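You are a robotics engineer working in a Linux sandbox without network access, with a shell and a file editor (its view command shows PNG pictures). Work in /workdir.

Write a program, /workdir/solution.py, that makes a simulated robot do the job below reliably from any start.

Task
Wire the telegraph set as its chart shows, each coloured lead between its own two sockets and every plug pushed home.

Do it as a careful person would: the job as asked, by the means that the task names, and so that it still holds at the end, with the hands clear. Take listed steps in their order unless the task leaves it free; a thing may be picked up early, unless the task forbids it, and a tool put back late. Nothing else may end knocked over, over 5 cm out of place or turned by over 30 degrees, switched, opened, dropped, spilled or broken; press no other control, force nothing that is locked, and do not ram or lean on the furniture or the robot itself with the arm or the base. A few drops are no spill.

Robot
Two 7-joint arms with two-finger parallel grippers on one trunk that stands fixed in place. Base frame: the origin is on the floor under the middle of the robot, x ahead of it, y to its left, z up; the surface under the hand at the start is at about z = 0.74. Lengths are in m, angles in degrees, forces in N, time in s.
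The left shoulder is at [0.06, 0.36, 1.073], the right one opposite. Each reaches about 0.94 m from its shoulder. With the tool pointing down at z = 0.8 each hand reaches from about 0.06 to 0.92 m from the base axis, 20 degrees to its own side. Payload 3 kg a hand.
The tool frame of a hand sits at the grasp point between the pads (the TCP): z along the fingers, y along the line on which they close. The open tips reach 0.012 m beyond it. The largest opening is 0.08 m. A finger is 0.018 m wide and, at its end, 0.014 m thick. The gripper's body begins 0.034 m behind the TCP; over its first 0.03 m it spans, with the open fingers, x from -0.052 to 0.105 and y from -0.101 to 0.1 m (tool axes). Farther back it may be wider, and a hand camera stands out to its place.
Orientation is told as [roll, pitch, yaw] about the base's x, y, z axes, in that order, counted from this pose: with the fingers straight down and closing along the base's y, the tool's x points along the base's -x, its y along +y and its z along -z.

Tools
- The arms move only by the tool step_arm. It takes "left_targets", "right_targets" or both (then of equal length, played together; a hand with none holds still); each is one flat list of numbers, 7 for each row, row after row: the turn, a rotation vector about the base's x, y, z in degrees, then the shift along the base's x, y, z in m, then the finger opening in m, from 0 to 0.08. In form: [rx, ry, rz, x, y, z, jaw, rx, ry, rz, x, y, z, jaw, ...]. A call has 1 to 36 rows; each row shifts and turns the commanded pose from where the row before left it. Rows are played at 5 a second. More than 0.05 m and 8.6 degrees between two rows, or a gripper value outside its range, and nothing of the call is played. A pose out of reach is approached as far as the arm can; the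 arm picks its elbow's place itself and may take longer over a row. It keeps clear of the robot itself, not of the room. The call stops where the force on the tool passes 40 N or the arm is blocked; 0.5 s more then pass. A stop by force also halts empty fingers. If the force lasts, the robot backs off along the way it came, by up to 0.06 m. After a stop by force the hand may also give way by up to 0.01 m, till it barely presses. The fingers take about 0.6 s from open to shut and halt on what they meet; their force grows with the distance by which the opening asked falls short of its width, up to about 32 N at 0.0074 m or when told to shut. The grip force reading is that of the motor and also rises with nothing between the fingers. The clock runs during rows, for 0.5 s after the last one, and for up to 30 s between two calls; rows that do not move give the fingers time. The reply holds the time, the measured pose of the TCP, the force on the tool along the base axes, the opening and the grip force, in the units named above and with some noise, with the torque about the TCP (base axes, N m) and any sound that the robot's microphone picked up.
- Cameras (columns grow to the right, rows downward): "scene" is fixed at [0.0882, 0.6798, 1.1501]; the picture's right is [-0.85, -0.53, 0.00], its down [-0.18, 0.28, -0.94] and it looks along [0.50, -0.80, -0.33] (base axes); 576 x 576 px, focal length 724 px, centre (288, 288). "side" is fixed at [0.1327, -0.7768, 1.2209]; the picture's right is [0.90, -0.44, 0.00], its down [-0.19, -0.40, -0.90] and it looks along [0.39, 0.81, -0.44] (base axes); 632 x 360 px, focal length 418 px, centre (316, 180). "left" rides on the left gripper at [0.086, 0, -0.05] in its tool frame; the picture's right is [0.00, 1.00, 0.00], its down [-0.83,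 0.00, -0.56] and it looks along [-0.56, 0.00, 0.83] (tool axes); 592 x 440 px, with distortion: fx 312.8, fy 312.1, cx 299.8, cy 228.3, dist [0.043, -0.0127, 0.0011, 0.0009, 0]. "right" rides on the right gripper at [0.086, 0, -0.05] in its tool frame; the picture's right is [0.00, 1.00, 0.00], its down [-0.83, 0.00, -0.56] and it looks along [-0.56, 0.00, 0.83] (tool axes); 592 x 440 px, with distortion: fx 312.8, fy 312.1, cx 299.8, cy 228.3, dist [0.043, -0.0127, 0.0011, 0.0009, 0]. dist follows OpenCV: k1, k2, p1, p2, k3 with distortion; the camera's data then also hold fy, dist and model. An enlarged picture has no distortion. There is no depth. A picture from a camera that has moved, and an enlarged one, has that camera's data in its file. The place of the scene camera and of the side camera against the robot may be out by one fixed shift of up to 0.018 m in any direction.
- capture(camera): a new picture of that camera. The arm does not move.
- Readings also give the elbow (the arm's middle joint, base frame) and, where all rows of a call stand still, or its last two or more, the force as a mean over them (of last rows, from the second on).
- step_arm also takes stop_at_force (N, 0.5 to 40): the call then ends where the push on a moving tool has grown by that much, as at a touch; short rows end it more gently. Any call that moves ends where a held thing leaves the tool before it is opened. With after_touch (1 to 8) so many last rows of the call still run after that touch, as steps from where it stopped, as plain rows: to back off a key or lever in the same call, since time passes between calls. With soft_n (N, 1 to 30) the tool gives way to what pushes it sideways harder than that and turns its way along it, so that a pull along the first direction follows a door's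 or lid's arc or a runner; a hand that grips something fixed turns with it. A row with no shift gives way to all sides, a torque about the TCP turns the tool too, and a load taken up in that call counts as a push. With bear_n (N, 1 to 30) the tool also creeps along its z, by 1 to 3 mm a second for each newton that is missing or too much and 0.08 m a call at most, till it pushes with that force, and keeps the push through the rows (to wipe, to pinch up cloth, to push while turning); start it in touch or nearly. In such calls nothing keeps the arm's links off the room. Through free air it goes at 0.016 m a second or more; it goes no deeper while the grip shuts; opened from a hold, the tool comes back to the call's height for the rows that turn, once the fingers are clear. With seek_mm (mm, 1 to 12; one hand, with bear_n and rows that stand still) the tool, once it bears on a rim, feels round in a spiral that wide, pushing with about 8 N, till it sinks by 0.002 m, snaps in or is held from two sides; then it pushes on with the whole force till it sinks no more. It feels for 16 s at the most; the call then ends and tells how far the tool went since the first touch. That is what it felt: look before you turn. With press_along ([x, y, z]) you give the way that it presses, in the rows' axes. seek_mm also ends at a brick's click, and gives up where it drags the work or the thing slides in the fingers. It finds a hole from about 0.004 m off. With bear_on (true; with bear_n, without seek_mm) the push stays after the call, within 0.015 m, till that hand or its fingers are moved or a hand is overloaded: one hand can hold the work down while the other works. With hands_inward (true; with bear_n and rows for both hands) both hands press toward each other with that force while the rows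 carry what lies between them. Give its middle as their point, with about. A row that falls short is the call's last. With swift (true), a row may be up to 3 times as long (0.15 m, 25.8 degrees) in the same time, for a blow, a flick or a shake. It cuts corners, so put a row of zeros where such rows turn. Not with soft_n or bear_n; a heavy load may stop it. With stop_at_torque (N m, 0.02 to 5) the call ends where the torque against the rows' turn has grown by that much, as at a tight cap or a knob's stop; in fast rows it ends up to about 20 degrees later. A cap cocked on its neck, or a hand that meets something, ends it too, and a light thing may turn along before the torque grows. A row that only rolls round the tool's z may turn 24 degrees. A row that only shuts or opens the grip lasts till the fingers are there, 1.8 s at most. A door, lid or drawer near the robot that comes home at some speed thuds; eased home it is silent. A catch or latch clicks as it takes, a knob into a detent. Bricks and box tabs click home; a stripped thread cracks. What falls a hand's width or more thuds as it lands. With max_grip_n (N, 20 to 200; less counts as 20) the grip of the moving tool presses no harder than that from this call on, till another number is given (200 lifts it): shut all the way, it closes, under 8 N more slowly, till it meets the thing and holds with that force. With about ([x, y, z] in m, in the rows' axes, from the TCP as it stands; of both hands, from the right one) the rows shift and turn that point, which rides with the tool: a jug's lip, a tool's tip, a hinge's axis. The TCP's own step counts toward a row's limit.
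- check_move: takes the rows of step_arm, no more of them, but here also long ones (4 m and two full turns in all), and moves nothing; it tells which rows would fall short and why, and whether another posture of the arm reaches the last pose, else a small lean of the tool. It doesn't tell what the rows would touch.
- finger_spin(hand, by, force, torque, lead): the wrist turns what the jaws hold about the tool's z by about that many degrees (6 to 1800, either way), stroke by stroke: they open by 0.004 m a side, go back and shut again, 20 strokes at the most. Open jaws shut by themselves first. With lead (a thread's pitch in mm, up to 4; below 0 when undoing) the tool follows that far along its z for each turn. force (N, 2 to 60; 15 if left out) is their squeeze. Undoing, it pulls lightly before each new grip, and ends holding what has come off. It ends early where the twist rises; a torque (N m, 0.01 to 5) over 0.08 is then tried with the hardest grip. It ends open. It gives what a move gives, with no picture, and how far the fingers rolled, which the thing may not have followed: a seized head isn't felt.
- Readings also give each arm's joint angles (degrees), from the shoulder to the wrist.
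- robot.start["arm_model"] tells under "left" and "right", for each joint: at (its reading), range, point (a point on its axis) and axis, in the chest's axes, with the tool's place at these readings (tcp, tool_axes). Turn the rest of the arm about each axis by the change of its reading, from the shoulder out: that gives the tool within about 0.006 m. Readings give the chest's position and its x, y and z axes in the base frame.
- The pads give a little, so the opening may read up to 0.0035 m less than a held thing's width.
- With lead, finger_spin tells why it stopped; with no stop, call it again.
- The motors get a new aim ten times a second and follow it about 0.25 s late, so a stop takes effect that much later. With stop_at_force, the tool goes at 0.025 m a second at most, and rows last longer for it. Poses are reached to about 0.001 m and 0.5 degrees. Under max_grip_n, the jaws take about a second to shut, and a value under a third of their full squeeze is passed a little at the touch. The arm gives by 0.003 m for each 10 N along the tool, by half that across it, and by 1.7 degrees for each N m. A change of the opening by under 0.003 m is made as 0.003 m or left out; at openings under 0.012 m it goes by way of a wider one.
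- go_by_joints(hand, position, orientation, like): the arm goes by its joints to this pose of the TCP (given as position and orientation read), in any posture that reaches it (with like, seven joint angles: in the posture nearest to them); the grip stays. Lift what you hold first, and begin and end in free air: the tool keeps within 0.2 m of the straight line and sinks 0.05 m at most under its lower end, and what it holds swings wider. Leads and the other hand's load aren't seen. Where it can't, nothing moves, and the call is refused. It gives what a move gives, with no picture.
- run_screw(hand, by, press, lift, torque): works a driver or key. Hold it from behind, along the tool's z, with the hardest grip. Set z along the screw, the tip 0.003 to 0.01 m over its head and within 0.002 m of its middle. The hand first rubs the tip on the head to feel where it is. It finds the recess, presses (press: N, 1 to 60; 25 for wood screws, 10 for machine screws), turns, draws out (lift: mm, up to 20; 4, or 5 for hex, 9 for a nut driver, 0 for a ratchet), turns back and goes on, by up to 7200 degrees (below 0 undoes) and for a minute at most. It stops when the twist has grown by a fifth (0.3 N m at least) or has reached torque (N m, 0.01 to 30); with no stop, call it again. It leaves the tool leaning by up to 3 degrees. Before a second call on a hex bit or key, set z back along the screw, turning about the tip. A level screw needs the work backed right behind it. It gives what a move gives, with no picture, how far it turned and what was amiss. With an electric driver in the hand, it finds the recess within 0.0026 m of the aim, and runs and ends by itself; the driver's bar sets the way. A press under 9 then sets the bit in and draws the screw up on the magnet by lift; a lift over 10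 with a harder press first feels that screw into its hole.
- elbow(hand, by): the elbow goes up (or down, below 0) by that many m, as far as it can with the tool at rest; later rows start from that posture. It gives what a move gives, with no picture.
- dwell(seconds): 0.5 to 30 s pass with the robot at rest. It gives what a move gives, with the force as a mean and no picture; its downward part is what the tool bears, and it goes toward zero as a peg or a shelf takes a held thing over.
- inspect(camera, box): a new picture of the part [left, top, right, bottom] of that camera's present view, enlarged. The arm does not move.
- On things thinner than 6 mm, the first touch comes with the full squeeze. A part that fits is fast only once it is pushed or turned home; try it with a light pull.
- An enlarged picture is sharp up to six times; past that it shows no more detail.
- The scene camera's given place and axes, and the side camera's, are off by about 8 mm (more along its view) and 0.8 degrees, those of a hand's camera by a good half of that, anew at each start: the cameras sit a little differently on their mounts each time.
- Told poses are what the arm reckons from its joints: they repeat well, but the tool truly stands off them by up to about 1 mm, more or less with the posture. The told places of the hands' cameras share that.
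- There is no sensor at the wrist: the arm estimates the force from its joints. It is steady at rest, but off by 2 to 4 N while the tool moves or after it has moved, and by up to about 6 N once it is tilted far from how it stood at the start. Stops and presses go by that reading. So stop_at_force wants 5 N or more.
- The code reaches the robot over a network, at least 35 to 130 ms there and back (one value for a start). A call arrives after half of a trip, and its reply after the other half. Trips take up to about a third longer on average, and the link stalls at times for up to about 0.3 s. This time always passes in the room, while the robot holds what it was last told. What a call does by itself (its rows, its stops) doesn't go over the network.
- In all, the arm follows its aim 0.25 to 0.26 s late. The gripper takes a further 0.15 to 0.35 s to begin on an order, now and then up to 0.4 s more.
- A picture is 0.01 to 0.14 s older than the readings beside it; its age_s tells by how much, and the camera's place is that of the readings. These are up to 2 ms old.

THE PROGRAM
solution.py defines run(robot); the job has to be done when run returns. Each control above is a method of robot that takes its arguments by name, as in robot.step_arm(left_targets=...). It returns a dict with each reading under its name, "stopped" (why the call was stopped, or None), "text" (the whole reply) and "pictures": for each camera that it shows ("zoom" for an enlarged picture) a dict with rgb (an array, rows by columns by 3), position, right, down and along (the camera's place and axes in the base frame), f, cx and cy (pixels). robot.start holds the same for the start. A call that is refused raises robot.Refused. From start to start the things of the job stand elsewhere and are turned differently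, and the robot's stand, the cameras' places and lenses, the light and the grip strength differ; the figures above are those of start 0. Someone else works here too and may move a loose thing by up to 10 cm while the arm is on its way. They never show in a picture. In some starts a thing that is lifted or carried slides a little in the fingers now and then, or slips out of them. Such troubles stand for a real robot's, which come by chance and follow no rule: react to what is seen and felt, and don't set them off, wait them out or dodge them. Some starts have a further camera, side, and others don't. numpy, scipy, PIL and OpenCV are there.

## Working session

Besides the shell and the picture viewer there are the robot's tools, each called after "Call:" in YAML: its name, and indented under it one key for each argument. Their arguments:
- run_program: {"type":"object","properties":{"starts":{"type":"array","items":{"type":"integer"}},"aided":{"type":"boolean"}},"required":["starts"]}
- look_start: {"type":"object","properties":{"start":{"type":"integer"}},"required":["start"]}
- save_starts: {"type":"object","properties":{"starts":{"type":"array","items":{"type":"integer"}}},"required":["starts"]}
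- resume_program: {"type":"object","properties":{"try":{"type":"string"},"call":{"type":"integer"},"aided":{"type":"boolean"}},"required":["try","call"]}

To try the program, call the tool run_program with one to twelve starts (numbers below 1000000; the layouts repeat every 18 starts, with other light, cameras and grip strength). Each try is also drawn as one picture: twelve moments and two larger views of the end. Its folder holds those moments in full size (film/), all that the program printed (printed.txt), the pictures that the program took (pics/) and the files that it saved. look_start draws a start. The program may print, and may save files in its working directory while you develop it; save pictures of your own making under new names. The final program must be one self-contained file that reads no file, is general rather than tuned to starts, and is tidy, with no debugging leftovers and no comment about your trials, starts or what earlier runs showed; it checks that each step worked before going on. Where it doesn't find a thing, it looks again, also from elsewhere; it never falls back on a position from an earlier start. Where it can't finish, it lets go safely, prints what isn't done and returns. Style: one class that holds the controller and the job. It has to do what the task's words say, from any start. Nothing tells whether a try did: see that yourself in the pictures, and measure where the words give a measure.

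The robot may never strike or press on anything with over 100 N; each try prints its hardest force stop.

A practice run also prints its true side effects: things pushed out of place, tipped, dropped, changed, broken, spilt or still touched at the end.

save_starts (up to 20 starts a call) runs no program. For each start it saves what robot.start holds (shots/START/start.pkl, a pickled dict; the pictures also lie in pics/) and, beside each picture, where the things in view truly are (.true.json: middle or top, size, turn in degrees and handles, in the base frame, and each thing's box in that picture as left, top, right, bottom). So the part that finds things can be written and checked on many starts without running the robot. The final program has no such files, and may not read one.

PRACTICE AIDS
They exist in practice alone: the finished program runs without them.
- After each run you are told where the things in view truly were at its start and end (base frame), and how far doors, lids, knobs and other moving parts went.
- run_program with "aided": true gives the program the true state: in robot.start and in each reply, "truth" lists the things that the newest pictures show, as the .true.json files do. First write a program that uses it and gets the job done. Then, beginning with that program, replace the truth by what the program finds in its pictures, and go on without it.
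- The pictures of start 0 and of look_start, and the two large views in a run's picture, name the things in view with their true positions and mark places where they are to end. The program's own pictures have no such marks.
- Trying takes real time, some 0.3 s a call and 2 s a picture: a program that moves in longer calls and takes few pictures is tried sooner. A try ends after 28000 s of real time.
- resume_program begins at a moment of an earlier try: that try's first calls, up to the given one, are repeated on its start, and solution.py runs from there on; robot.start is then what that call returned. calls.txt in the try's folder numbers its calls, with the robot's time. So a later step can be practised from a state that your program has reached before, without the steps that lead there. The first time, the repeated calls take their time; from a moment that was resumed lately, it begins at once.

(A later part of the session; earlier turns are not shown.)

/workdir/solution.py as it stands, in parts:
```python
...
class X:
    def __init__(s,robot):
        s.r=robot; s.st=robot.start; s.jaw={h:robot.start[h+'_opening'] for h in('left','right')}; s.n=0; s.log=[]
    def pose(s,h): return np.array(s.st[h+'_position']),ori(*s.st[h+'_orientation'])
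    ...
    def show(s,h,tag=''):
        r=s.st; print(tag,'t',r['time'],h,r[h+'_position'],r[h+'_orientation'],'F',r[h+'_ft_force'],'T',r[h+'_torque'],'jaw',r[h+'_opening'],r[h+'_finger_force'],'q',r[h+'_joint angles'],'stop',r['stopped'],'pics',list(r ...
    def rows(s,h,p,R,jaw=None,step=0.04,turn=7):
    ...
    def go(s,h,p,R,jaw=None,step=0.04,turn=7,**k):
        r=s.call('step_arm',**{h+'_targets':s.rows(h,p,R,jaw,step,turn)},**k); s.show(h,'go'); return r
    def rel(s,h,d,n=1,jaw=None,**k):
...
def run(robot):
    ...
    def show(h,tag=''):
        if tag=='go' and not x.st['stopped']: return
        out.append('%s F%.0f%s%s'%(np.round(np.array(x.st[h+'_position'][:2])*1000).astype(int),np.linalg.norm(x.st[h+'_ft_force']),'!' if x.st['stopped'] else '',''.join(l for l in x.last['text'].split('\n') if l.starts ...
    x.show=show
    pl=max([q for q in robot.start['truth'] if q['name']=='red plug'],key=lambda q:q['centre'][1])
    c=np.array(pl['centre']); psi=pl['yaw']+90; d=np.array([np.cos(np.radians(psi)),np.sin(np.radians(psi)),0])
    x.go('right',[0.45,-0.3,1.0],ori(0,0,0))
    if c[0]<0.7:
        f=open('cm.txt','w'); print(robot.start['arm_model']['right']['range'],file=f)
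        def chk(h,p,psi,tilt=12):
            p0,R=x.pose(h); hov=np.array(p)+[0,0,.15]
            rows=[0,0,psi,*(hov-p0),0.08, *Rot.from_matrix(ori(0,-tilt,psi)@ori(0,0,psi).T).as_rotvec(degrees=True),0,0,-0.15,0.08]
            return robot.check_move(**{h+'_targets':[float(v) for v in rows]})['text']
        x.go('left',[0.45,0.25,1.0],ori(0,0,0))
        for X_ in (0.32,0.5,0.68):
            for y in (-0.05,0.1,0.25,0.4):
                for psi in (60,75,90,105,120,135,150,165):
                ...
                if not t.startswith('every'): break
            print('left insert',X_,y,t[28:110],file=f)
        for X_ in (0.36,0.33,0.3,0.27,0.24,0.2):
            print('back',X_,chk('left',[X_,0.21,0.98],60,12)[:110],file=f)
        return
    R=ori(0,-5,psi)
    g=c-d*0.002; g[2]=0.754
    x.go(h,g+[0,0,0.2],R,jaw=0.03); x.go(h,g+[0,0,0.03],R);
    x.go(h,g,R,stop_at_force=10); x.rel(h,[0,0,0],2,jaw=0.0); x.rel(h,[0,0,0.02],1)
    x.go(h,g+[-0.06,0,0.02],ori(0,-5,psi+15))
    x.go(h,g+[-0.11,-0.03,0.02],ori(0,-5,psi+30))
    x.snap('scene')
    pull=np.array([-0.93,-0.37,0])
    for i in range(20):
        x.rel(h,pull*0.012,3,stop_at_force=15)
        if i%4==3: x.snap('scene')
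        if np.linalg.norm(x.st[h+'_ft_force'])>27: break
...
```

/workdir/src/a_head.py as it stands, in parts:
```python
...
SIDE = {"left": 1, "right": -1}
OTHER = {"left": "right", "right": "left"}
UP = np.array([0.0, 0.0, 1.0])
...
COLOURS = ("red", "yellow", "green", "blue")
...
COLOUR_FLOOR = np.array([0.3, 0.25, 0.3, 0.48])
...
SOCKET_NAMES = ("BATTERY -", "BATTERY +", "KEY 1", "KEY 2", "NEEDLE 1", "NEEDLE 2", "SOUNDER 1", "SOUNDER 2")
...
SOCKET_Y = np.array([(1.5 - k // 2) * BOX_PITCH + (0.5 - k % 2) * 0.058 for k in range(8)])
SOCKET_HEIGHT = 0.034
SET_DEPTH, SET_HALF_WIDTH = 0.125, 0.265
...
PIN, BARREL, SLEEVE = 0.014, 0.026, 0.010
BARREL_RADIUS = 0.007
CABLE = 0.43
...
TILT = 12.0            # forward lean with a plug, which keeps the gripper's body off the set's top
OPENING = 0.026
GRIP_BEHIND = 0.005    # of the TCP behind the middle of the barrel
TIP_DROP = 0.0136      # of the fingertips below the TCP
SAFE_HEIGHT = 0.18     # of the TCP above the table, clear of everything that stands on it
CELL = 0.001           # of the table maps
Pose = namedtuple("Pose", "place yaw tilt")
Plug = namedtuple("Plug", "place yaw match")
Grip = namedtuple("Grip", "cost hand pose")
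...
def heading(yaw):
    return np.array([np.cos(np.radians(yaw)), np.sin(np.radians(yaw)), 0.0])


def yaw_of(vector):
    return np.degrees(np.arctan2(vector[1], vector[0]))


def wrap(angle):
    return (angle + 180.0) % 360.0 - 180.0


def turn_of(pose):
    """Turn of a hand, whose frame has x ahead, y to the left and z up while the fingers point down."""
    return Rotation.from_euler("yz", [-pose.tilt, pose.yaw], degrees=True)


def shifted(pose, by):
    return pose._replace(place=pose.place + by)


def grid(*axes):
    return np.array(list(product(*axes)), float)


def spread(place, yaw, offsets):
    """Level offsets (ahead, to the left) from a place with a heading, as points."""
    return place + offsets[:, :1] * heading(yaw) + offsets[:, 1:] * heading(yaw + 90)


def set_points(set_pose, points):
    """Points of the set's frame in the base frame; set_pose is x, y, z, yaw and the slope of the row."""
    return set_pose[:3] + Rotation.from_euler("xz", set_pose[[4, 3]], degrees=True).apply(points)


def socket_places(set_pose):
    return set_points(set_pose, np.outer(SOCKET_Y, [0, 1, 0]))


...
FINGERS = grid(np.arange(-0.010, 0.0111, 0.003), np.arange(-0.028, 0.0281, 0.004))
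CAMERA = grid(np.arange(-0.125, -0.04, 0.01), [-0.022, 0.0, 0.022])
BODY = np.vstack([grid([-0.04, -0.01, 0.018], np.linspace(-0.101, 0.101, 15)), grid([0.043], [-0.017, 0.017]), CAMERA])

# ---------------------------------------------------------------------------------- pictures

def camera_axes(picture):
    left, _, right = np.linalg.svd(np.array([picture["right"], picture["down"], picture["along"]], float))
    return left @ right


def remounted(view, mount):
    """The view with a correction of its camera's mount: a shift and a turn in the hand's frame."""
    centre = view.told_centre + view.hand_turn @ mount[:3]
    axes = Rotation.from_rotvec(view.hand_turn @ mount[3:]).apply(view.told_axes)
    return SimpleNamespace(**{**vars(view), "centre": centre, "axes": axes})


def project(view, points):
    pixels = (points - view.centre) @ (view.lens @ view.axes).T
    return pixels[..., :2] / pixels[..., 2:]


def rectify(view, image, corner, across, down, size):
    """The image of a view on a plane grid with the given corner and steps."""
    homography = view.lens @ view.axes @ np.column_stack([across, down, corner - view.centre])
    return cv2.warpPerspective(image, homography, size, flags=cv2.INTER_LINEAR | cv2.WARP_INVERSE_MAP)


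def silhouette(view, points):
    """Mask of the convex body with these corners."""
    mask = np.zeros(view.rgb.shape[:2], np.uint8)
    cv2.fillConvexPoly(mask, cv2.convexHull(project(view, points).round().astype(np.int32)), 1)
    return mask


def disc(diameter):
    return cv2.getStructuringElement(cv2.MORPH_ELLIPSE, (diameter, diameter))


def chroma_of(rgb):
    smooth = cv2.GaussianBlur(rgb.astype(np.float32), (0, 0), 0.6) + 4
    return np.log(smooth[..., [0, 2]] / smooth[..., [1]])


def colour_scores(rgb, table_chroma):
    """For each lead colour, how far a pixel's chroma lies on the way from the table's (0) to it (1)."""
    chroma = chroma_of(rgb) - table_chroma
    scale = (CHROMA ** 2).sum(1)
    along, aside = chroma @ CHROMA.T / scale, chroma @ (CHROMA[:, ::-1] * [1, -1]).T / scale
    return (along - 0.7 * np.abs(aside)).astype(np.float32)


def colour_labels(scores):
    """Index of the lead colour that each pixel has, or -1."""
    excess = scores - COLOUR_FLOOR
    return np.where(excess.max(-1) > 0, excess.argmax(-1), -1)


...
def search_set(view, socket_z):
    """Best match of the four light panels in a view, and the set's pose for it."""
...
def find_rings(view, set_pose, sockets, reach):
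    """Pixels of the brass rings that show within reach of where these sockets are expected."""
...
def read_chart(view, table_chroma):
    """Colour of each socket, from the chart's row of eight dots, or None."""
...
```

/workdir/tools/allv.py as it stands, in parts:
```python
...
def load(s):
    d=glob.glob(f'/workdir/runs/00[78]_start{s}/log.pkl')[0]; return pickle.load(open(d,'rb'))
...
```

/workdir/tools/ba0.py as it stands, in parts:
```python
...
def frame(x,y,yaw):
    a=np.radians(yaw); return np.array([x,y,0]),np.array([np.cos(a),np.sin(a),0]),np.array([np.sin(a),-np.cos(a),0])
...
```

```bash
cd /workdir && cat > src/b_table.py <<'E'


# ---------------------------------------------------------------------------------- the leads

def cells_of(table, points):
    """Rows and columns of points in a map of the table."""
    index = ((np.atleast_2d(points) - table.corner)[:, :2] / CELL).round().astype(int)
    return tuple(np.clip(index, 0, np.array(table.labels.shape) - 1).T)


def place_of(table, cells):
    """Points for rows and columns of a map of the table."""
    return table.corner + CELL * np.asarray(cells, float) @ np.eye(3)[:2]


def distance_to(mask):
    return cv2.distanceTransform((~mask).astype(np.uint8), cv2.DIST_L2, 5) * CELL


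def fit_plug(table, colour, near):
    """The plug of this colour that best matches the map within 0.01 of a point."""
    ahead, aside = np.meshgrid(np.arange(-28, 19) * CELL, np.arange(-12, 13) * CELL)
    radius = np.interp(ahead, [-0.0235, -0.0225, -0.0135, -0.0125], [0.002, 0.00275, 0.004, BARREL_RADIUS])
    inside = np.minimum(radius - np.abs(aside), BARREL / 2 - ahead)
    shape = np.clip(inside / 0.0015 + 0.5, 0, 1).astype(np.float32)
    score = np.clip(table.scores[..., colour], COLOUR_FLOOR[colour] - 0.2, 0.75).astype(np.float32)

    def matches(row, col, yaw, margin):
        cos, sin, _ = heading(yaw)
        turn = np.array([[sin, cos], [cos, -sin]])
        warp = np.column_stack([turn, [col, row] - turn @ [28 + margin, 12 + margin]])
        patch = cv2.warpAffine(score, warp, (47 + 2 * margin, 25 + 2 * margin),
                               flags=cv2.INTER_LINEAR | cv2.WARP_INVERSE_MAP, borderMode=cv2.BORDER_REPLICATE)
        return cv2.matchTemplate(patch, shape, cv2.TM_CCOEFF_NORMED)

    cell = (near - table.corner)[:2] / CELL
    yaw = max(range(0, 360, 12), key=lambda yaw: matches(*cell, yaw, 10).max())
    offset = np.array(cv2.minMaxLoc(matches(*cell, yaw, 10))[3]) - 10.0
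    start = np.append(spread(np.append(cell, 0), yaw, offset[None])[0, :2], yaw)
    best = minimize(lambda x: -matches(*x, 0).item(), start, method="Nelder-Mead",
                    options={"initial_simplex": start + np.vstack([np.zeros(3), np.diag([1, 1, 5])]), "xatol": 0.05})
    return Plug(place_of(table, best.x[:2]), wrap(best.x[2]), -best.fun)


def find_plugs(table, colour):
    """Loose plugs of a colour, the best matches first.  A plug counts only with a cable on it."""
    own = (table.labels == colour) & ~table.on_plugged
    filled = cv2.GaussianBlur(own.astype(np.float32), (0, 0), 5)
    tops = (filled > 0.5) & (filled >= cv2.dilate(filled, np.ones((21, 21), np.uint8)))
    pieces = cv2.connectedComponents(cv2.dilate((table.labels >= 0).astype(np.uint8), disc(5)))[1]
    thin = own & (filled < 0.45)
    plugs = []
    for cell in cv2.connectedComponentsWithStats(tops.astype(np.uint8))[3][1:, ::-1]:
        plug = fit_plug(table, colour, place_of(table, cell))
        if plug.match > 0.62 and all(np.linalg.norm(plug.place - other.place) > 0.011 for other in plugs):
            cable = place_of(table, np.argwhere(thin & (pieces == pieces[cells_of(table, plug.place)])))
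            if (np.linalg.norm(cable - plug.place, axis=1) > 0.05).sum() > 15:
                plugs.append(plug)
    return sorted(plugs, key=lambda plug: -plug.match)


def trace_cable(table, colour, start, end=None):
    """Points every 0.005 along a cable from start to end, or else to the farthest place where it shows."""
    labels = table.labels[::2, ::2]
    own = np.clip(table.scores[::2, ::2, colour], 0, 1)
    cost = np.select([labels == colour, labels >= 0, ~table.open[::2, ::2]], [2.0 - own, 4.0, 6.0], 25.0)
    nodes = np.arange(cost.size).reshape(cost.shape)
    pairs = ((nodes[:, :-1], nodes[:, 1:], 1.0), (nodes[:-1], nodes[1:], 1.0),
             (nodes[:-1, :-1], nodes[1:, 1:], 1.414), (nodes[:-1, 1:], nodes[1:, :-1], 1.414))
    first, second = (np.concatenate([pair[k].ravel() for pair in pairs]) for k in (0, 1))
    weights = np.concatenate([(cost.flat[a] + cost.flat[b]).ravel() * length / 2 for a, b, length in pairs])

    def node(point):
        return nodes[tuple(index[0] // 2 for index in cells_of(table, point))]

    graph = coo_matrix((weights, (first, second)), shape=(cost.size, cost.size))
    effort, before = dijkstra(graph, directed=False, indices=node(start), return_predecessors=True)
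    if end is None:
        pieces = cv2.connectedComponents(cv2.dilate((labels >= 0).astype(np.uint8), disc(5)))[1].ravel()
        path = [np.argmax(effort * (labels.ravel() == colour) * (pieces == pieces[node(start)]))]
    else:
        path = [node(end)]
    while before[path[-1]] >= 0:
        path.append(before[path[-1]])
    points = place_of(table, 2 * np.column_stack(np.unravel_index(path[::-1], cost.shape)))
    points[2:-2] = (points[:-4] + points[1:-3] + points[2:-2] + points[3:-1] + points[4:])[:len(points[2:-2])] / 5
    length = np.append(0, np.cumsum(np.linalg.norm(np.diff(points, axis=0), axis=1)))
    return np.column_stack([np.interp(np.arange(0, length[-1] + 0.002, 0.005), length, axis) for axis in points.T])


def fit_held_plug(view, table_chroma, colour):
    """Front of the barrel and upward pitch of a plug between the fingers, from a view in the hand's frame."""
    image = cv2.GaussianBlur(np.sqrt(view.rgb.astype(np.float32)), (0, 0), 1.5)
    slopes = np.stack([cv2.Sobel(image, cv2.CV_32F, *order, ksize=3) / 8 for order in ((1, 0), (0, 1))], -1)
    own = cv2.blur((colour_labels(colour_scores(view.rgb, table_chroma)) == colour).astype(np.float32), (5, 5))

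    def rim(centres, pitch, radius, angles):
        """Pixels on circles round the plug's axis, and the outward directions there."""
        up = np.array([-np.sin(np.radians(pitch)), 0, np.cos(np.radians(pitch))])
        outward = np.outer(np.cos(np.radians(angles)), up) + np.outer(np.sin(np.radians(angles)), [0, 1, 0])
        pixels = project(view, centres[..., None, :] + radius * outward)
        normals = pixels - project(view, centres)[..., None, :]
        cols, rows = np.moveaxis(np.clip(pixels.round(), 0, np.array(own.shape[::-1]) - 1).astype(int), -1, 0)
        return (rows, cols), normals / np.linalg.norm(normals, axis=-1, keepdims=True)

    def edge(*circle):
        cells, normals = rim(*circle)
        contrast = np.linalg.norm(np.einsum("...cd,...d->...c", slopes[cells], normals), axis=-1)
        return (contrast / (contrast + 0.15)).mean(-1)

    def rear_match(rear, pitch):
        angles = np.linspace(-150, 150, 61)
        return edge(rear, pitch, 0.0069, angles) + 0.3 * own[rim(rear, pitch, 0.0056, angles)[0]].mean(-1)

    def front_of(rear, pitch):
        return rear + BARREL * np.array([np.cos(np.radians(pitch)), 0, np.sin(np.radians(pitch))])

    def front_match(rear, pitch):
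        return edge(front_of(rear, pitch), pitch, 0.0069, np.linspace(-50, 50, 31))

    rears = grid(np.arange(-0.020, 0.0041, 0.0008), np.arange(-0.0028, 0.003, 0.0004), np.arange(-0.016, 0.0041, 0.0004))
    rear = rears[np.argmax(np.concatenate([rear_match(part, -TILT) for part in np.array_split(rears, 12)]))]
    pitch = max(np.arange(-45, 20, 0.5), key=lambda pitch: front_match(rear, pitch) - 0.002 * abs(pitch + TILT))
    start = np.append(rear * 1000, pitch)
    best = minimize(lambda x: -rear_match(x[:3] / 1000, x[3]) - 0.5 * front_match(x[:3] / 1000, x[3]), start,
                    method="Nelder-Mead", options={"initial_simplex": start + np.vstack([np.zeros(4), np.diag([0.6, 0.2, 0.3, 1])])})
    rear, pitch = best.x[:3] / 1000, best.x[3]
    return front_of(rear, pitch), pitch, rear_match(rear, pitch)
E
cat > tools/t_hand.py <<'E'
import sys,time,pickle; sys.path[:0]=['/workdir/tools']
exec(open('/workdir/src/a_head.py').read()+open('/workdir/src/b_table.py').read())
np.set_printoptions(precision=4,suppress=True,linewidth=200)
L=pickle.load(open('runs/004_start0/log.pkl','rb')); ba=pickle.load(open('tmp/ba0.pkl','rb'))
for i in (3,5,8):
    p=L[i]['pic']; st=L[i]['st']; H=Rotation.from_euler('xyz',st['left_orientation'],degrees=True).as_matrix()
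    M=camera_axes(p); C=np.array(p['position'])+ba[6:9]@M; M=Rotation.from_rotvec(ba[9:12]).as_matrix()@M
    K=np.array([[p['f'],0,p['cx']-.5],[0,p['f'],p['cy']-.5],[0,0,1]])
    v=SimpleNamespace(rgb=p['rgb'],lens=K,centre=H.T@(C-st['left_position']),axes=M@H)
    t=time.time(); print(fit_held_plug(v,np.array([.35,-.52]),2),time.time()-t, st['left_orientation'],v.centre)
E
python3 tools/t_hand.py
```

```text
(array([ 0.0151, -0.0005, -0.0216]), np.float64(-30.929467219356994), np.float64(0.887487792670542)) 0.5955955982208252 [0.3, -11.9, 86.9] [-0.0931 -0.0071  0.0553]
(array([ 0.0133, -0.0008, -0.0217]), np.float64(-34.57245113468703), np.float64(0.9499497155221984)) 0.5372085571289062 [0.3, -11.9, 86.9] [-0.0931 -0.0074  0.0554]
(array([ 0.0145, -0.    , -0.023 ]), np.float64(-34.45213625399762), np.float64(0.9871704359155881)) 0.5198736190795898 [0.2, -11.8, 6.8] [-0.0925 -0.0066  0.0555]
```

```bash
cd /workdir && sed -i 's/np.arange(-45, 20, 0.5)/np.arange(-28, 15, 0.5)/' src/b_table.py && cat >> tools/t_hand.py <<'E'
    f,pt,m=fit_held_plug(v,np.array([.35,-.52]),2); im=(255*(p['rgb']/255)**.5).astype(np.uint8)
    a=np.array([np.cos(np.radians(pt)),0,np.sin(np.radians(pt))]); up=np.array([-a[2],0,a[0]]); an=np.radians(np.arange(0,360,10))
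    for s,r in ((0,.0069),(.026,.0069),(.036,.00275)):
        for u in project(v,f-a*s+r*(np.outer(np.cos(an),up)+np.outer(np.sin(an),[0,1,0]))): cv2.circle(im,tuple(u.round().astype(int)),1,(255,0,255),-1)
    ims=globals().get('ims',[])+[im]
cv2.imwrite('tmp/m1.png',np.hstack(ims)[...,::-1])
E
python3 tools/t_hand.py
```

```text
(array([ 0.0156, -0.0003, -0.0205]), np.float64(-27.55210953055749), np.float64(0.9250012703172987)) 0.5428626537322998 [0.3, -11.9, 86.9] [-0.0931 -0.0071  0.0553]
(array([ 0.0167, -0.0008, -0.0126]), np.float64(-12.16037060719399), np.float64(1.0489134020115018)) 0.5093753337860107 [0.3, -11.9, 86.9] [-0.0931 -0.0074  0.0554]
(array([ 0.0174,  0.0001, -0.0167]), np.float64(-18.810278296120586), np.float64(1.0534622431791998)) 0.49406862258911133 [0.2, -11.8, 6.8] [-0.0925 -0.0066  0.0555]
```

View /workdir/tmp/m1.png

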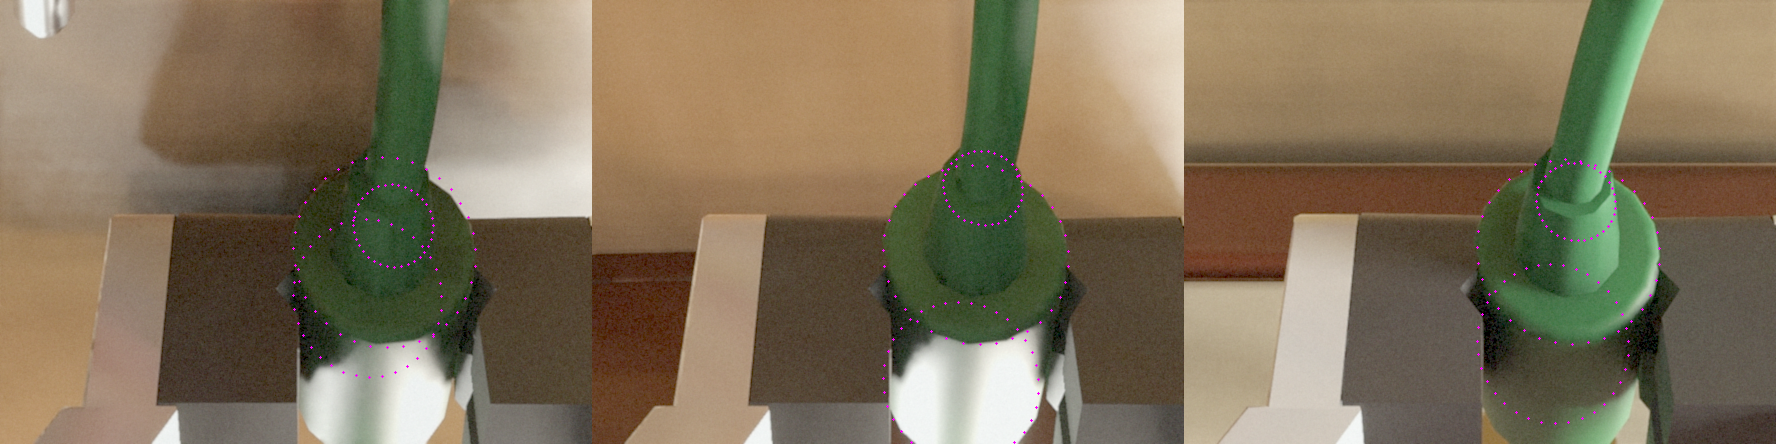

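```bash
cd /workdir && cat > src/c_class.py <<'E'


class Wiring:
    """The controller and the job.  A step that does not work out raises RuntimeError."""

    def __init__(self, robot):
        self.robot = robot
        self.readings = robot.start
        self.opening = dict.fromkeys(SIDE, OPENING)
        self.shoulder, self.camera, self.mount, self.table_chroma = {}, {}, {}, {}
        for hand in SIDE:
            picture, turn = robot.start["pictures"][hand], self.turn(hand).as_matrix()
            self.camera[hand] = (picture["position"] - self.pose(hand).place) @ turn, camera_axes(picture) @ turn
            self.shoulder[hand] = np.add(robot.start["chest position"], robot.start["arm_model"][hand]["point"][0])
            self.mount[hand] = np.zeros(6)
        self.table_z = 0.74
        self.table = None       # the latest map of the table
        self.set_pose = None
        self.wanted = None      # the colour that each socket is to get
        self.plugged = set()    # sockets that have their plug
        self.holding = {}       # hand: colour of the lead in it
        self.failed_grips = []
        self.rearranged = [0] * len(COLOURS)

    # ------------------------------------------------------------------------------ moving

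    def turn(self, hand):
        return Rotation.from_euler("xyz", self.readings[hand + "_orientation"], degrees=True)

    def pose(self, hand):
        _, pitch, yaw = self.readings[hand + "_orientation"]
        return Pose(np.array(self.readings[hand + "_position"]), self.wrist_yaw(hand, yaw), -pitch)

    @staticmethod
    def wrist_yaw(hand, yaw):
        """The yaw as this wrist turns to it: farther inward than outward."""
        return wrap(yaw + 10 * SIDE[hand]) - 10 * SIDE[hand]

    def rest(self, hand):
        return Pose(np.array([0.42, 0.40 * SIDE[hand], self.table_z + 0.26]), 0.0, 0.0)

    def at_height(self, pose, height):
        return shifted(pose, UP * (self.table_z + height - pose.place[2]))

    def at_set(self, ahead, left, up):
        return set_points(self.set_pose, [ahead, left, up])

    def rows(self, paths, step, angle):
        """Rows that take the hands through their poses together."""
        rows = {hand: [] for hand in paths}
        poses = {hand: self.pose(hand) for hand in paths}
        turns = {hand: self.turn(hand) for hand in paths}
        for goals in zip(*paths.values()):
            changes = {hand: [b - a for a, b in zip(poses[hand], goal)] for hand, goal in zip(paths, goals)}
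            count = int(max(max(np.linalg.norm(way) / step, np.hypot(yaw, tilt) / angle)
                            for way, yaw, tilt in changes.values())) + 1
            for hand, _ in product(paths, range(count)):
                poses[hand] = Pose(*(now + change / count for now, change in zip(poses[hand], changes[hand])))
                twist = (turn_of(poses[hand]) * turns[hand].inv()).as_rotvec(degrees=True)
                turns[hand] = turn_of(poses[hand])
                rows[hand].append([*twist, *(changes[hand][0] / count), self.opening[hand]])
        return rows

    @staticmethod
    def targets(rows, first=0):
        return {hand + "_targets": np.ravel(part[first:first + 36]).tolist() for hand, part in rows.items()}

    def move(self, paths, step=0.04, guard=None):
        """Takes the hands through their poses.  With guard, a push of that size ends the move: then False."""
        rows = self.rows(paths, step, 7.5)
        options = {"stop_at_force": guard} if guard else {}
        for first in range(0, len(next(iter(rows.values()))), 36):
            self.readings = self.robot.step_arm(**self.targets(rows, first), **options)
            if self.readings["stopped"] and guard:
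                return False
            if self.readings["stopped"]:
                raise RuntimeError("the arm was stopped on its way")
        for hand, path in paths.items():
            pose = self.pose(hand)
            if np.linalg.norm(pose.place - path[-1].place) > 0.012 or abs(pose.yaw - path[-1].yaw) > 5:
                raise RuntimeError(f"the {hand} arm fell short")
        return True

    def stay(self, hand, **options):
        self.readings = self.robot.step_arm(**self.targets({hand: [[0.0] * 6 + [self.opening[hand]]] * 2}), **options)

    def set_fingers(self, hand, opening):
        self.opening[hand] = opening
        self.stay(hand)

    def can_move(self, paths):
        return "fall short" not in self.robot.check_move(**self.targets(self.rows(paths, 1.0, 45.0)))["text"]

    def within_reach(self, hand, pose):
        """A quick and rough test of the arm's length and its wrist's range."""
        arm = (pose.place - 0.04 * heading(pose.yaw) - self.shoulder[hand])[:2]
        return 0.28 < np.linalg.norm(arm) < 0.81 and -200 < SIDE[hand] * (pose.yaw - yaw_of(arm)) < 150

    def rise(self, hands):
        """Draws the hands up along their fingers, out of whatever they are next to."""
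        paths = {}
        for hand in hands:
            pose = self.pose(hand)
            missing = max(0.0, self.table_z + SAFE_HEIGHT - pose.place[2])
            first = shifted(pose, turn_of(pose).apply(UP) * min(missing, 0.05))
            paths[hand] = [first, shifted(first, UP * max(0.0, missing - 0.05))]
        self.move(paths)

    def touch_down(self, hand, pose, lift):
        """Lowers the hand at pose till it touches, and eases off by lift.  Gives the height of the touch."""
        self.move({hand: [self.at_height(pose, 0.06)]})
        if self.move({hand: [self.at_height(pose, TIP_DROP + 0.007)]}, step=0.004, guard=8):
            self.move({hand: [self.at_height(pose, TIP_DROP - 0.007)]}, step=0.001, guard=6)
        touch = self.pose(hand).place[2] - self.table_z
        give = 0.0003 * max(0.0, self.readings[hand + "_ft_force"][2])
        self.move({hand: [self.at_height(pose, touch + lift + give)]})
        return touch - TIP_DROP

    # ------------------------------------------------------------------------------ looking

    def aimed(self, hand, target, distance, yaw, elevation):
        """The pose in which the hand's camera looks at target, so steeply and from so far."""
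        centre, axes = self.camera[hand]
        pose = Pose(target, yaw, np.degrees(np.arcsin(-axes[2, 2])) - elevation)
        return shifted(pose, -turn_of(pose).apply(centre + distance * axes[2]))

    def look(self, hand, box=None):
        """A view from the hand's camera, or an enlarged one of a box in its picture."""
        if box is None:
            picture = self.robot.capture(camera=hand)["pictures"][hand]
        else:
            picture = self.robot.inspect(camera=hand, box=box)["pictures"]["zoom"]
        lens = np.array([[picture["f"], 0, picture["cx"] - 0.5],
                         [0, picture.get("fy", picture["f"]), picture["cy"] - 0.5], [0, 0, 1]])
        rgb = np.ascontiguousarray(picture["rgb"], np.uint8)
        if "dist" in picture:
            rgb = cv2.undistort(rgb, lens, np.array(picture["dist"], float))
        axes = camera_axes(picture)
        view = SimpleNamespace(hand=hand, rgb=rgb, lens=lens, told_centre=np.array(picture["position"]),
                               told_axes=axes, hand_turn=axes.T @ self.camera[hand][1])
        return remounted(view, self.mount[hand])

    def look_closely(self, hand, target, half_width):
        """An enlarged view that reaches half_width to either side of target."""
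        picture = self.robot.start["pictures"][hand]
        centre, axes = self.camera[hand]
        seen = axes @ (self.turn(hand).inv().apply(target - self.pose(hand).place) - centre - self.mount[hand][:3])
        size = np.array(picture["rgb"].shape[1::-1])
        half = np.minimum(picture["f"] * half_width / seen[2] * np.array([1.0, 0.75]), size / 2)
        middle = np.clip(picture["f"] * seen[:2] / seen[2] + [picture["cx"], picture["cy"]], half, size - half)
        return self.look(hand, [int(edge) for edge in (*(middle - half), *(middle + half))])

    # ------------------------------------------------------------------------------ the set and its chart

    def free_sockets(self):
        return [socket for socket in range(8) if socket not in self.plugged]

    def sockets_for(self, colour):
        return [socket for socket in self.free_sockets() if self.wanted[socket] == colour]

    def fit_set(self, views, reach, leeway, calibrate=False):
        """Fits the set's pose to the rings in the views, and with calibrate the cameras' mounts too.

        Gives the pose and, for each view, the sockets whose rings agree with it.
        """
        views = [remounted(view, self.mount[view.hand]) for view in views]
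        rings = [find_rings(view, self.set_pose, self.free_sockets(), reach) for view in views]
        start = np.concatenate([self.set_pose, *self.mount.values(), np.zeros(3 * len(views))])
        mount_leeway = np.repeat([0.02, 0.03], 3) * (1.0 if calibrate else 1e-4)
        scale = np.concatenate([leeway, mount_leeway, mount_leeway, np.full(3 * len(views), 0.0004)])

        def misses(x):
            values = start + x * scale
            mounts, places = dict(zip(SIDE, values[5:17].reshape(2, 6))), socket_places(values[:5])
            return [project(remounted(view, mounts[view.hand]), places[list(seen)] + jitter)
                    - np.reshape(list(seen.values()), (-1, 2))
                    for view, seen, jitter in zip(views, rings, values[17:].reshape(-1, 3))]

        def residuals(x):
            errors = np.concatenate(misses(x)).ravel() / 0.25
            return np.append(errors / (1 + errors ** 2 / 9) ** 0.25, x)

        x = least_squares(residuals, np.zeros(len(start))).x
        if calibrate:
            self.mount = dict(zip(SIDE, (start + x * scale)[5:17].reshape(2, 6)))
        agreeing = [[socket for socket, miss in zip(seen, errors) if np.linalg.norm(miss) < 1.5]
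                    for seen, errors in zip(rings, misses(x))]
        return (start + x * scale)[:5], agreeing

    def search_for_set(self):
        """Finds the set roughly, wherever it stands."""
        socket_z = self.table_z + SOCKET_HEIGHT
        for hand, y, distance in (("left", 0.0, 0.48), ("right", -0.15, 0.48), ("left", 0.2, 0.48), ("right", 0.0, 0.55)):
            pose = self.aimed(hand, np.array([0.67, y, socket_z]), distance, 0.0, 42.0)
            self.move({hand: [pose], OTHER[hand]: [self.rest(OTHER[hand])]})
            match, self.set_pose = search_set(self.look(hand), socket_z)
            if match > 0.55:
                return
        self.set_pose = None
        raise RuntimeError("the telegraph set is not to be seen")

    def view_set(self, distance=0.32, yaw=0.0, elevation=45.0):
        """Both hands look at their half of the set's front."""
        self.move({hand: [self.aimed(hand, self.at_set(0, 0.16 * side, 0), distance, self.set_pose[3] + yaw, elevation)]
                   for hand, side in SIDE.items()})
        return [self.look(hand) for hand in SIDE]

    def calibrate(self):
        """Finds the cameras' mounts, the set's pose and the table's height and colour from views all round."""
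        self.search_for_set()
        views = self.view_set()
        for view in views:
            patch = rectify(view, view.rgb, self.at_set(-0.14, 0.16 * SIDE[view.hand] - 0.12, -SOCKET_HEIGHT),
                            0.002 * heading(self.set_pose[3] + 90), 0.002 * heading(self.set_pose[3]), (120, 60))
            self.table_chroma[view.hand] = np.median(chroma_of(patch).reshape(-1, 2), axis=0)
        for stance in ((0.25, 35.0, 42.0), (0.24, 0.0, 65.0), (0.25, -35.0, 42.0), (0.23, 0.0, 32.0)):
            views += self.view_set(*stance)
        for reach in (0.024, 0.024, 0.006):
            self.set_pose, rings = self.fit_set(views, reach, [0.03, 0.03, 0.01, 3.0, 0.5], calibrate=True)
        if min(sum(map(len, rings[0::2])), sum(map(len, rings[1::2]))) < 12:
            self.set_pose = None
            raise RuntimeError("too few sockets show to calibrate the cameras")
        self.table_z = socket_places(self.set_pose)[:, 2].min() - SOCKET_HEIGHT

    def check_set(self):
        """Measures the set's pose anew, searching for the set first if it is no longer where it was."""
        for reach, leeway in ((0.008, [0.005, 0.005, 0.002, 1.0, 0.3]), (0.022, [0.015, 0.015, 0.001, 1.0, 0.1])):
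            set_pose, rings = self.fit_set(self.view_set(), reach, leeway)
            if len(set().union(*rings)) > 0.6 * len(self.free_sockets()):
                self.set_pose = set_pose
                return
            before = self.set_pose
            self.search_for_set()
            if np.linalg.norm(self.set_pose[:3] - before[:3]) < 0.012 and abs(self.set_pose[3] - before[3]) < 2.5:
                self.set_pose = before
                return

    def find_chart(self):
        """Reads the chart behind the set, from other places too if the first view does not do."""
        near = "left" if self.set_pose[1] > 0 else "right"
        for hand, aside, distance, half_width in ((near, 0.0, 0.5, 0.27), (OTHER[near], 0.1, 0.45, 0.25), (near, 0.15, 0.45, 0.27),
                                                  (OTHER[near], 0.3, 0.5, 0.3), (near, 0.35, 0.5, 0.3), (near, 0.0, 0.4, 0.4)):
            target = self.at_set(0.26, aside * SIDE[hand], 0.15)
            paths = {hand: [self.aimed(hand, target, distance, -8.0 * SIDE[hand], 24.0)], OTHER[hand]: [self.rest(OTHER[hand])]}
            if self.can_move(paths):
                self.move(paths)
                self.wanted = read_chart(self.look_closely(hand, target, half_width), self.table_chroma[hand])
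                if self.wanted:
                    return
        raise RuntimeError("the chart cannot be read")

    # ------------------------------------------------------------------------------ the table

    def plug_corners(self, socket):
        return set_points(self.set_pose, grid([0, -BARREL - SLEEVE], SOCKET_Y[socket] + np.array([-0.01, 0.01]), [-0.01, 0.01]))

    def map_table(self, views, corner, size, hide_set=True):
        """A map of the level plane through corner, each cell taken from the nearest camera that sees it."""
        shape = tuple(int(length / CELL) for length in size)
        layers, nearest = np.zeros(shape + (8,), np.float32), np.full(shape, np.inf)
        for view in views:
            tool = view.told_centre - view.hand_turn @ self.camera[view.hand][0]
            fingers = np.vstack([grid([-0.011, 0.011], [-0.031, 0.031], [-0.014]), grid([-0.014, 0.014], [-0.05, 0.05], [0.03])])
            hidden = silhouette(view, tool + fingers @ view.hand_turn.T)
            boxes = grid([-0.002, SET_DEPTH], [-SET_HALF_WIDTH - 0.003, SET_HALF_WIDTH + 0.003], [-SOCKET_HEIGHT, 0.031])
            on_set = silhouette(view, set_points(self.set_pose, np.vstack([boxes, grid([0.03, 0.1], [-0.25, 0.25], [0.115])])))
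            on_plugged = sum((silhouette(view, self.plug_corners(socket)) for socket in self.plugged), 0 * hidden)
            images = (*np.moveaxis(colour_scores(view.rgb, self.table_chroma[view.hand]), -1, 0),
                      view.rgb.max(-1) / np.median(view.rgb.max(-1)), on_set * hide_set, on_plugged, 1 - hidden)
            seen = np.dstack([rectify(view, image.astype(np.float32), corner, [0, CELL, 0], [CELL, 0, 0], shape[::-1])
                              for image in images])
            distance = np.where(seen[..., 7] > 0.99, np.abs(corner[1] + CELL * np.arange(shape[1]) - view.centre[1]), np.inf)
            layers[distance < nearest] = seen[distance < nearest]
            nearest = np.minimum(distance, nearest)
        is_open = np.isfinite(nearest) & (layers[..., 5] < 0.5)
        scores = layers[..., :4] * is_open[..., None]
        labels = colour_labels(scores)
        bulky = [cv2.morphologyEx((labels == colour).astype(np.uint8), cv2.MORPH_OPEN, disc(9)) for colour in range(4)]
        return SimpleNamespace(corner=corner, open=is_open, scores=scores, labels=labels, bulky=np.any(bulky, axis=0),
                               light=layers[..., 4], on_plugged=layers[..., 6] > 0.5)

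    def survey(self, shift=(0.0, 0.0, 0.0)):
        """Maps the table from above and gives the unfinished leads that show."""
        middle = np.array([self.set_pose[0] - 0.077, self.set_pose[1] / 2, self.table_z]) + shift
        self.move({hand: [self.aimed(hand, middle + [0, 0.21 * side, 0], 0.375, 0.0, 74.0)] for hand, side in SIDE.items()})
        corner = np.array([self.set_pose[0] - 0.38, -0.62, self.table_z + BARREL_RADIUS])
        table = self.table = self.map_table([self.look(hand) for hand in SIDE], corner, (0.56, 1.24))
        self.move({hand: [self.rest(hand)] for hand in SIDE})
        plugs = {colour: find_plugs(table, colour)[:len(self.sockets_for(colour))] for colour in range(len(COLOURS))}
        self.map_obstacles(sum(plugs.values(), []))
        return [self.describe_lead(colour, found) for colour, found in plugs.items()
                if found or len(self.sockets_for(colour)) == 1]

    def map_obstacles(self, plugs):
        """Adds the table's front edge to the map, and the room left by the set and by the other things."""
        table = self.table
        middle = table.labels.shape[1] // 2
        greyness = np.median(table.scores[:220, middle - 400:middle + 400, 3], axis=1)
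        drops = (greyness[:-10] - greyness[10:]) * table.open[:210, middle - 400:middle + 400].mean(1).round()
        first_row = drops.argmax() + 5 if drops.max() > 0.04 else table.open.any(1).argmax()
        table.edge = table.corner[0] + CELL * first_row

        pieces = cv2.connectedComponents(cv2.dilate((table.labels >= 0).astype(np.uint8), disc(7)))[1]
        on_leads = np.isin(pieces, [pieces[cells_of(table, plug.place)][0] for plug in plugs] + list(np.unique(pieces[table.on_plugged])))
        odd = ((table.scores.max(-1) > 0.32) | (table.light < 0.25)) & table.open & ~(on_leads & (pieces > 0))
        odd[:first_row + 5] = False
        things = cv2.morphologyEx(odd.astype(np.uint8), cv2.MORPH_OPEN, disc(9)) > 0

        places = place_of(table, np.moveaxis(np.indices(odd.shape), 0, -1)) - self.set_pose[:3]
        ahead, left = places @ heading(self.set_pose[3]), places @ heading(self.set_pose[3] + 90)
        table.set_room = distance_to((ahead > 0) & (np.abs(left) < SET_HALF_WIDTH))
        table.room = np.minimum(table.set_room, distance_to(things & (table.set_room > 0.02)))
        table.plug_room = distance_to((ahead > -BARREL - SLEEVE) & np.any(
            [np.abs(left - SOCKET_Y[socket]) < BARREL_RADIUS for socket in self.plugged] + [ahead > 0.1], axis=0))

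    def describe_lead(self, colour, plugs):
        """A lead's course and its loose ends: each with its plug, if that shows, and the hands meant to take it."""
        table = self.table
        sockets = self.sockets_for(colour)
        plugs = sorted(plugs, key=lambda plug: -plug.place[1])
        anchor = None
        if len(sockets) == 1:
            socket = next(socket for socket in self.plugged if self.wanted[socket] == colour)
            anchor = self.at_set(-BARREL - SLEEVE, SOCKET_Y[socket], 0)
        known = [anchor] * (anchor is not None) + [plug.place for plug in plugs]
        path = trace_cable(table, colour, *known)
        plugs += [None] * (len(sockets) - len(plugs))
        ends = [SimpleNamespace(plug=plug, path=course) for plug, course in zip(plugs[::-1], (path[::-1], path))]
        ends.sort(key=lambda end: -end.path[0, 1])
        for end, hand in zip(ends, SIDE):
            end.hands = [hand] if anchor is None else self.hands_for(sockets[0])
            end.grip = end.plug and self.best_grip(self.plug_grips(colour, end.plug, end.hands))
        over = table.labels[cells_of(table, path)]
        dense = table.labels[cells_of(table, (path[1:] + path[:-1]) / 2)]
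        covered = {other for other in {*over, *dense} - {-1, colour} if len(self.sockets_for(other)) == 2}
        trapped = (table.set_room[cells_of(table, path[12 * (anchor is not None):])] < 0.002).sum() > 1
        return SimpleNamespace(colour=colour, ends=ends, anchor=anchor, covered=covered, trapped=trapped)

    # ------------------------------------------------------------------------------ planning grips

    def hands_for(self, socket):
        """The hands that reach a socket, the nearer one first."""
        pose = Pose(self.at_set(-0.018, SOCKET_Y[socket], 0), self.set_pose[3], TILT)
        hands = sorted(SIDE, key=lambda hand: -SIDE[hand] * pose.place[1])
        return [hand for hand in hands if self.within_reach(hand, pose)] or hands[:1]

    def has_room(self, pose):
        table = self.table
        return (table.room[cells_of(table, spread(pose.place, pose.yaw, BODY))].min() > 0.006
                and table.plug_room[cells_of(table, spread(pose.place, pose.yaw, np.vstack([FINGERS, CAMERA])))].min() > 0.005
                and pose.place[0] > table.edge + 0.004)

    def clutter(self, table, colour, pose):
        """0 where the fingers come down on bare table, over 1 on a loose cable, infinite on a plug or a wired lead."""
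        cells = cells_of(table, spread(pose.place, pose.yaw, FINGERS))
        labels = table.labels[cells]
        foreign = (labels >= 0) & (labels != colour)
        if table.bulky[cells][foreign].any() or any(len(self.sockets_for(other)) < 2 for other in set(labels[foreign])):
            return np.inf
        return foreign.any() + foreign.mean()

    def grips(self, colour, place, yaws, hands):
        """Possible grips at a place; yaws gives each yaw its cost."""
        for hand, (yaw, cost) in product(hands, yaws):
            pose = Pose(place, self.wrist_yaw(hand, yaw), TILT)
            if self.within_reach(hand, pose) and self.has_room(pose):
                failures = sum(np.linalg.norm((place - failed)[:2]) < 0.012 for failed in self.failed_grips)
                cost += self.clutter(self.table, colour, pose) + failures - 0.2 * SIDE[hand] * place[1]
                if np.isfinite(cost) and failures < 2:
                    yield Grip(cost, hand, pose)

    def plug_grips(self, colour, plug, hands):
        """Grips along a plug or a little aslant, which the closing fingers set right."""
        yaws = [(plug.yaw + slant, abs(slant) / 60) for slant in (0, -9, 9, -18, 18)]
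        return self.grips(colour, plug.place - GRIP_BEHIND * heading(plug.yaw), yaws, hands)

    def cable_grips(self, colour, path):
        """Grips on bare stretches of a cable, the cheaper the nearer they are to the start of its path."""
        for index in range(8, len(path) - 8, 2):
            along = yaw_of(path[index - 2] - path[index + 2])
            yaws = [(along + slant + back, index / 20 + abs(slant) / 100 + back / 900)
                    for slant, back in product((0, -20, 20, -40, 40), (0, 180))]
            if self.table.labels[cells_of(self.table, path[index])][0] == colour:
                yield from (grip for grip in self.grips(colour, path[index], yaws, SIDE)
                            if self.clutter(self.table, colour, grip.pose) == 0)

    def best_grip(self, grips):
        """The cheapest of these grips that the arm really gets to."""
        for grip in sorted(grips, key=lambda grip: grip.cost)[:12]:
            if self.can_move({grip.hand: [self.at_height(grip.pose, SAFE_HEIGHT), self.at_height(grip.pose, TIP_DROP)]}):
                return grip
        return None

    def spot_cost(self, colour, place, yaw, hands):
        """How hard a plug would be to grip if it came to lie about there."""
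        if place[0] < self.table.edge + 0.04:
            return 20.0
        return np.mean([min((grip.cost for grip in self.grips(colour, near, [(yaw, 0.0)], hands)), default=6.0)
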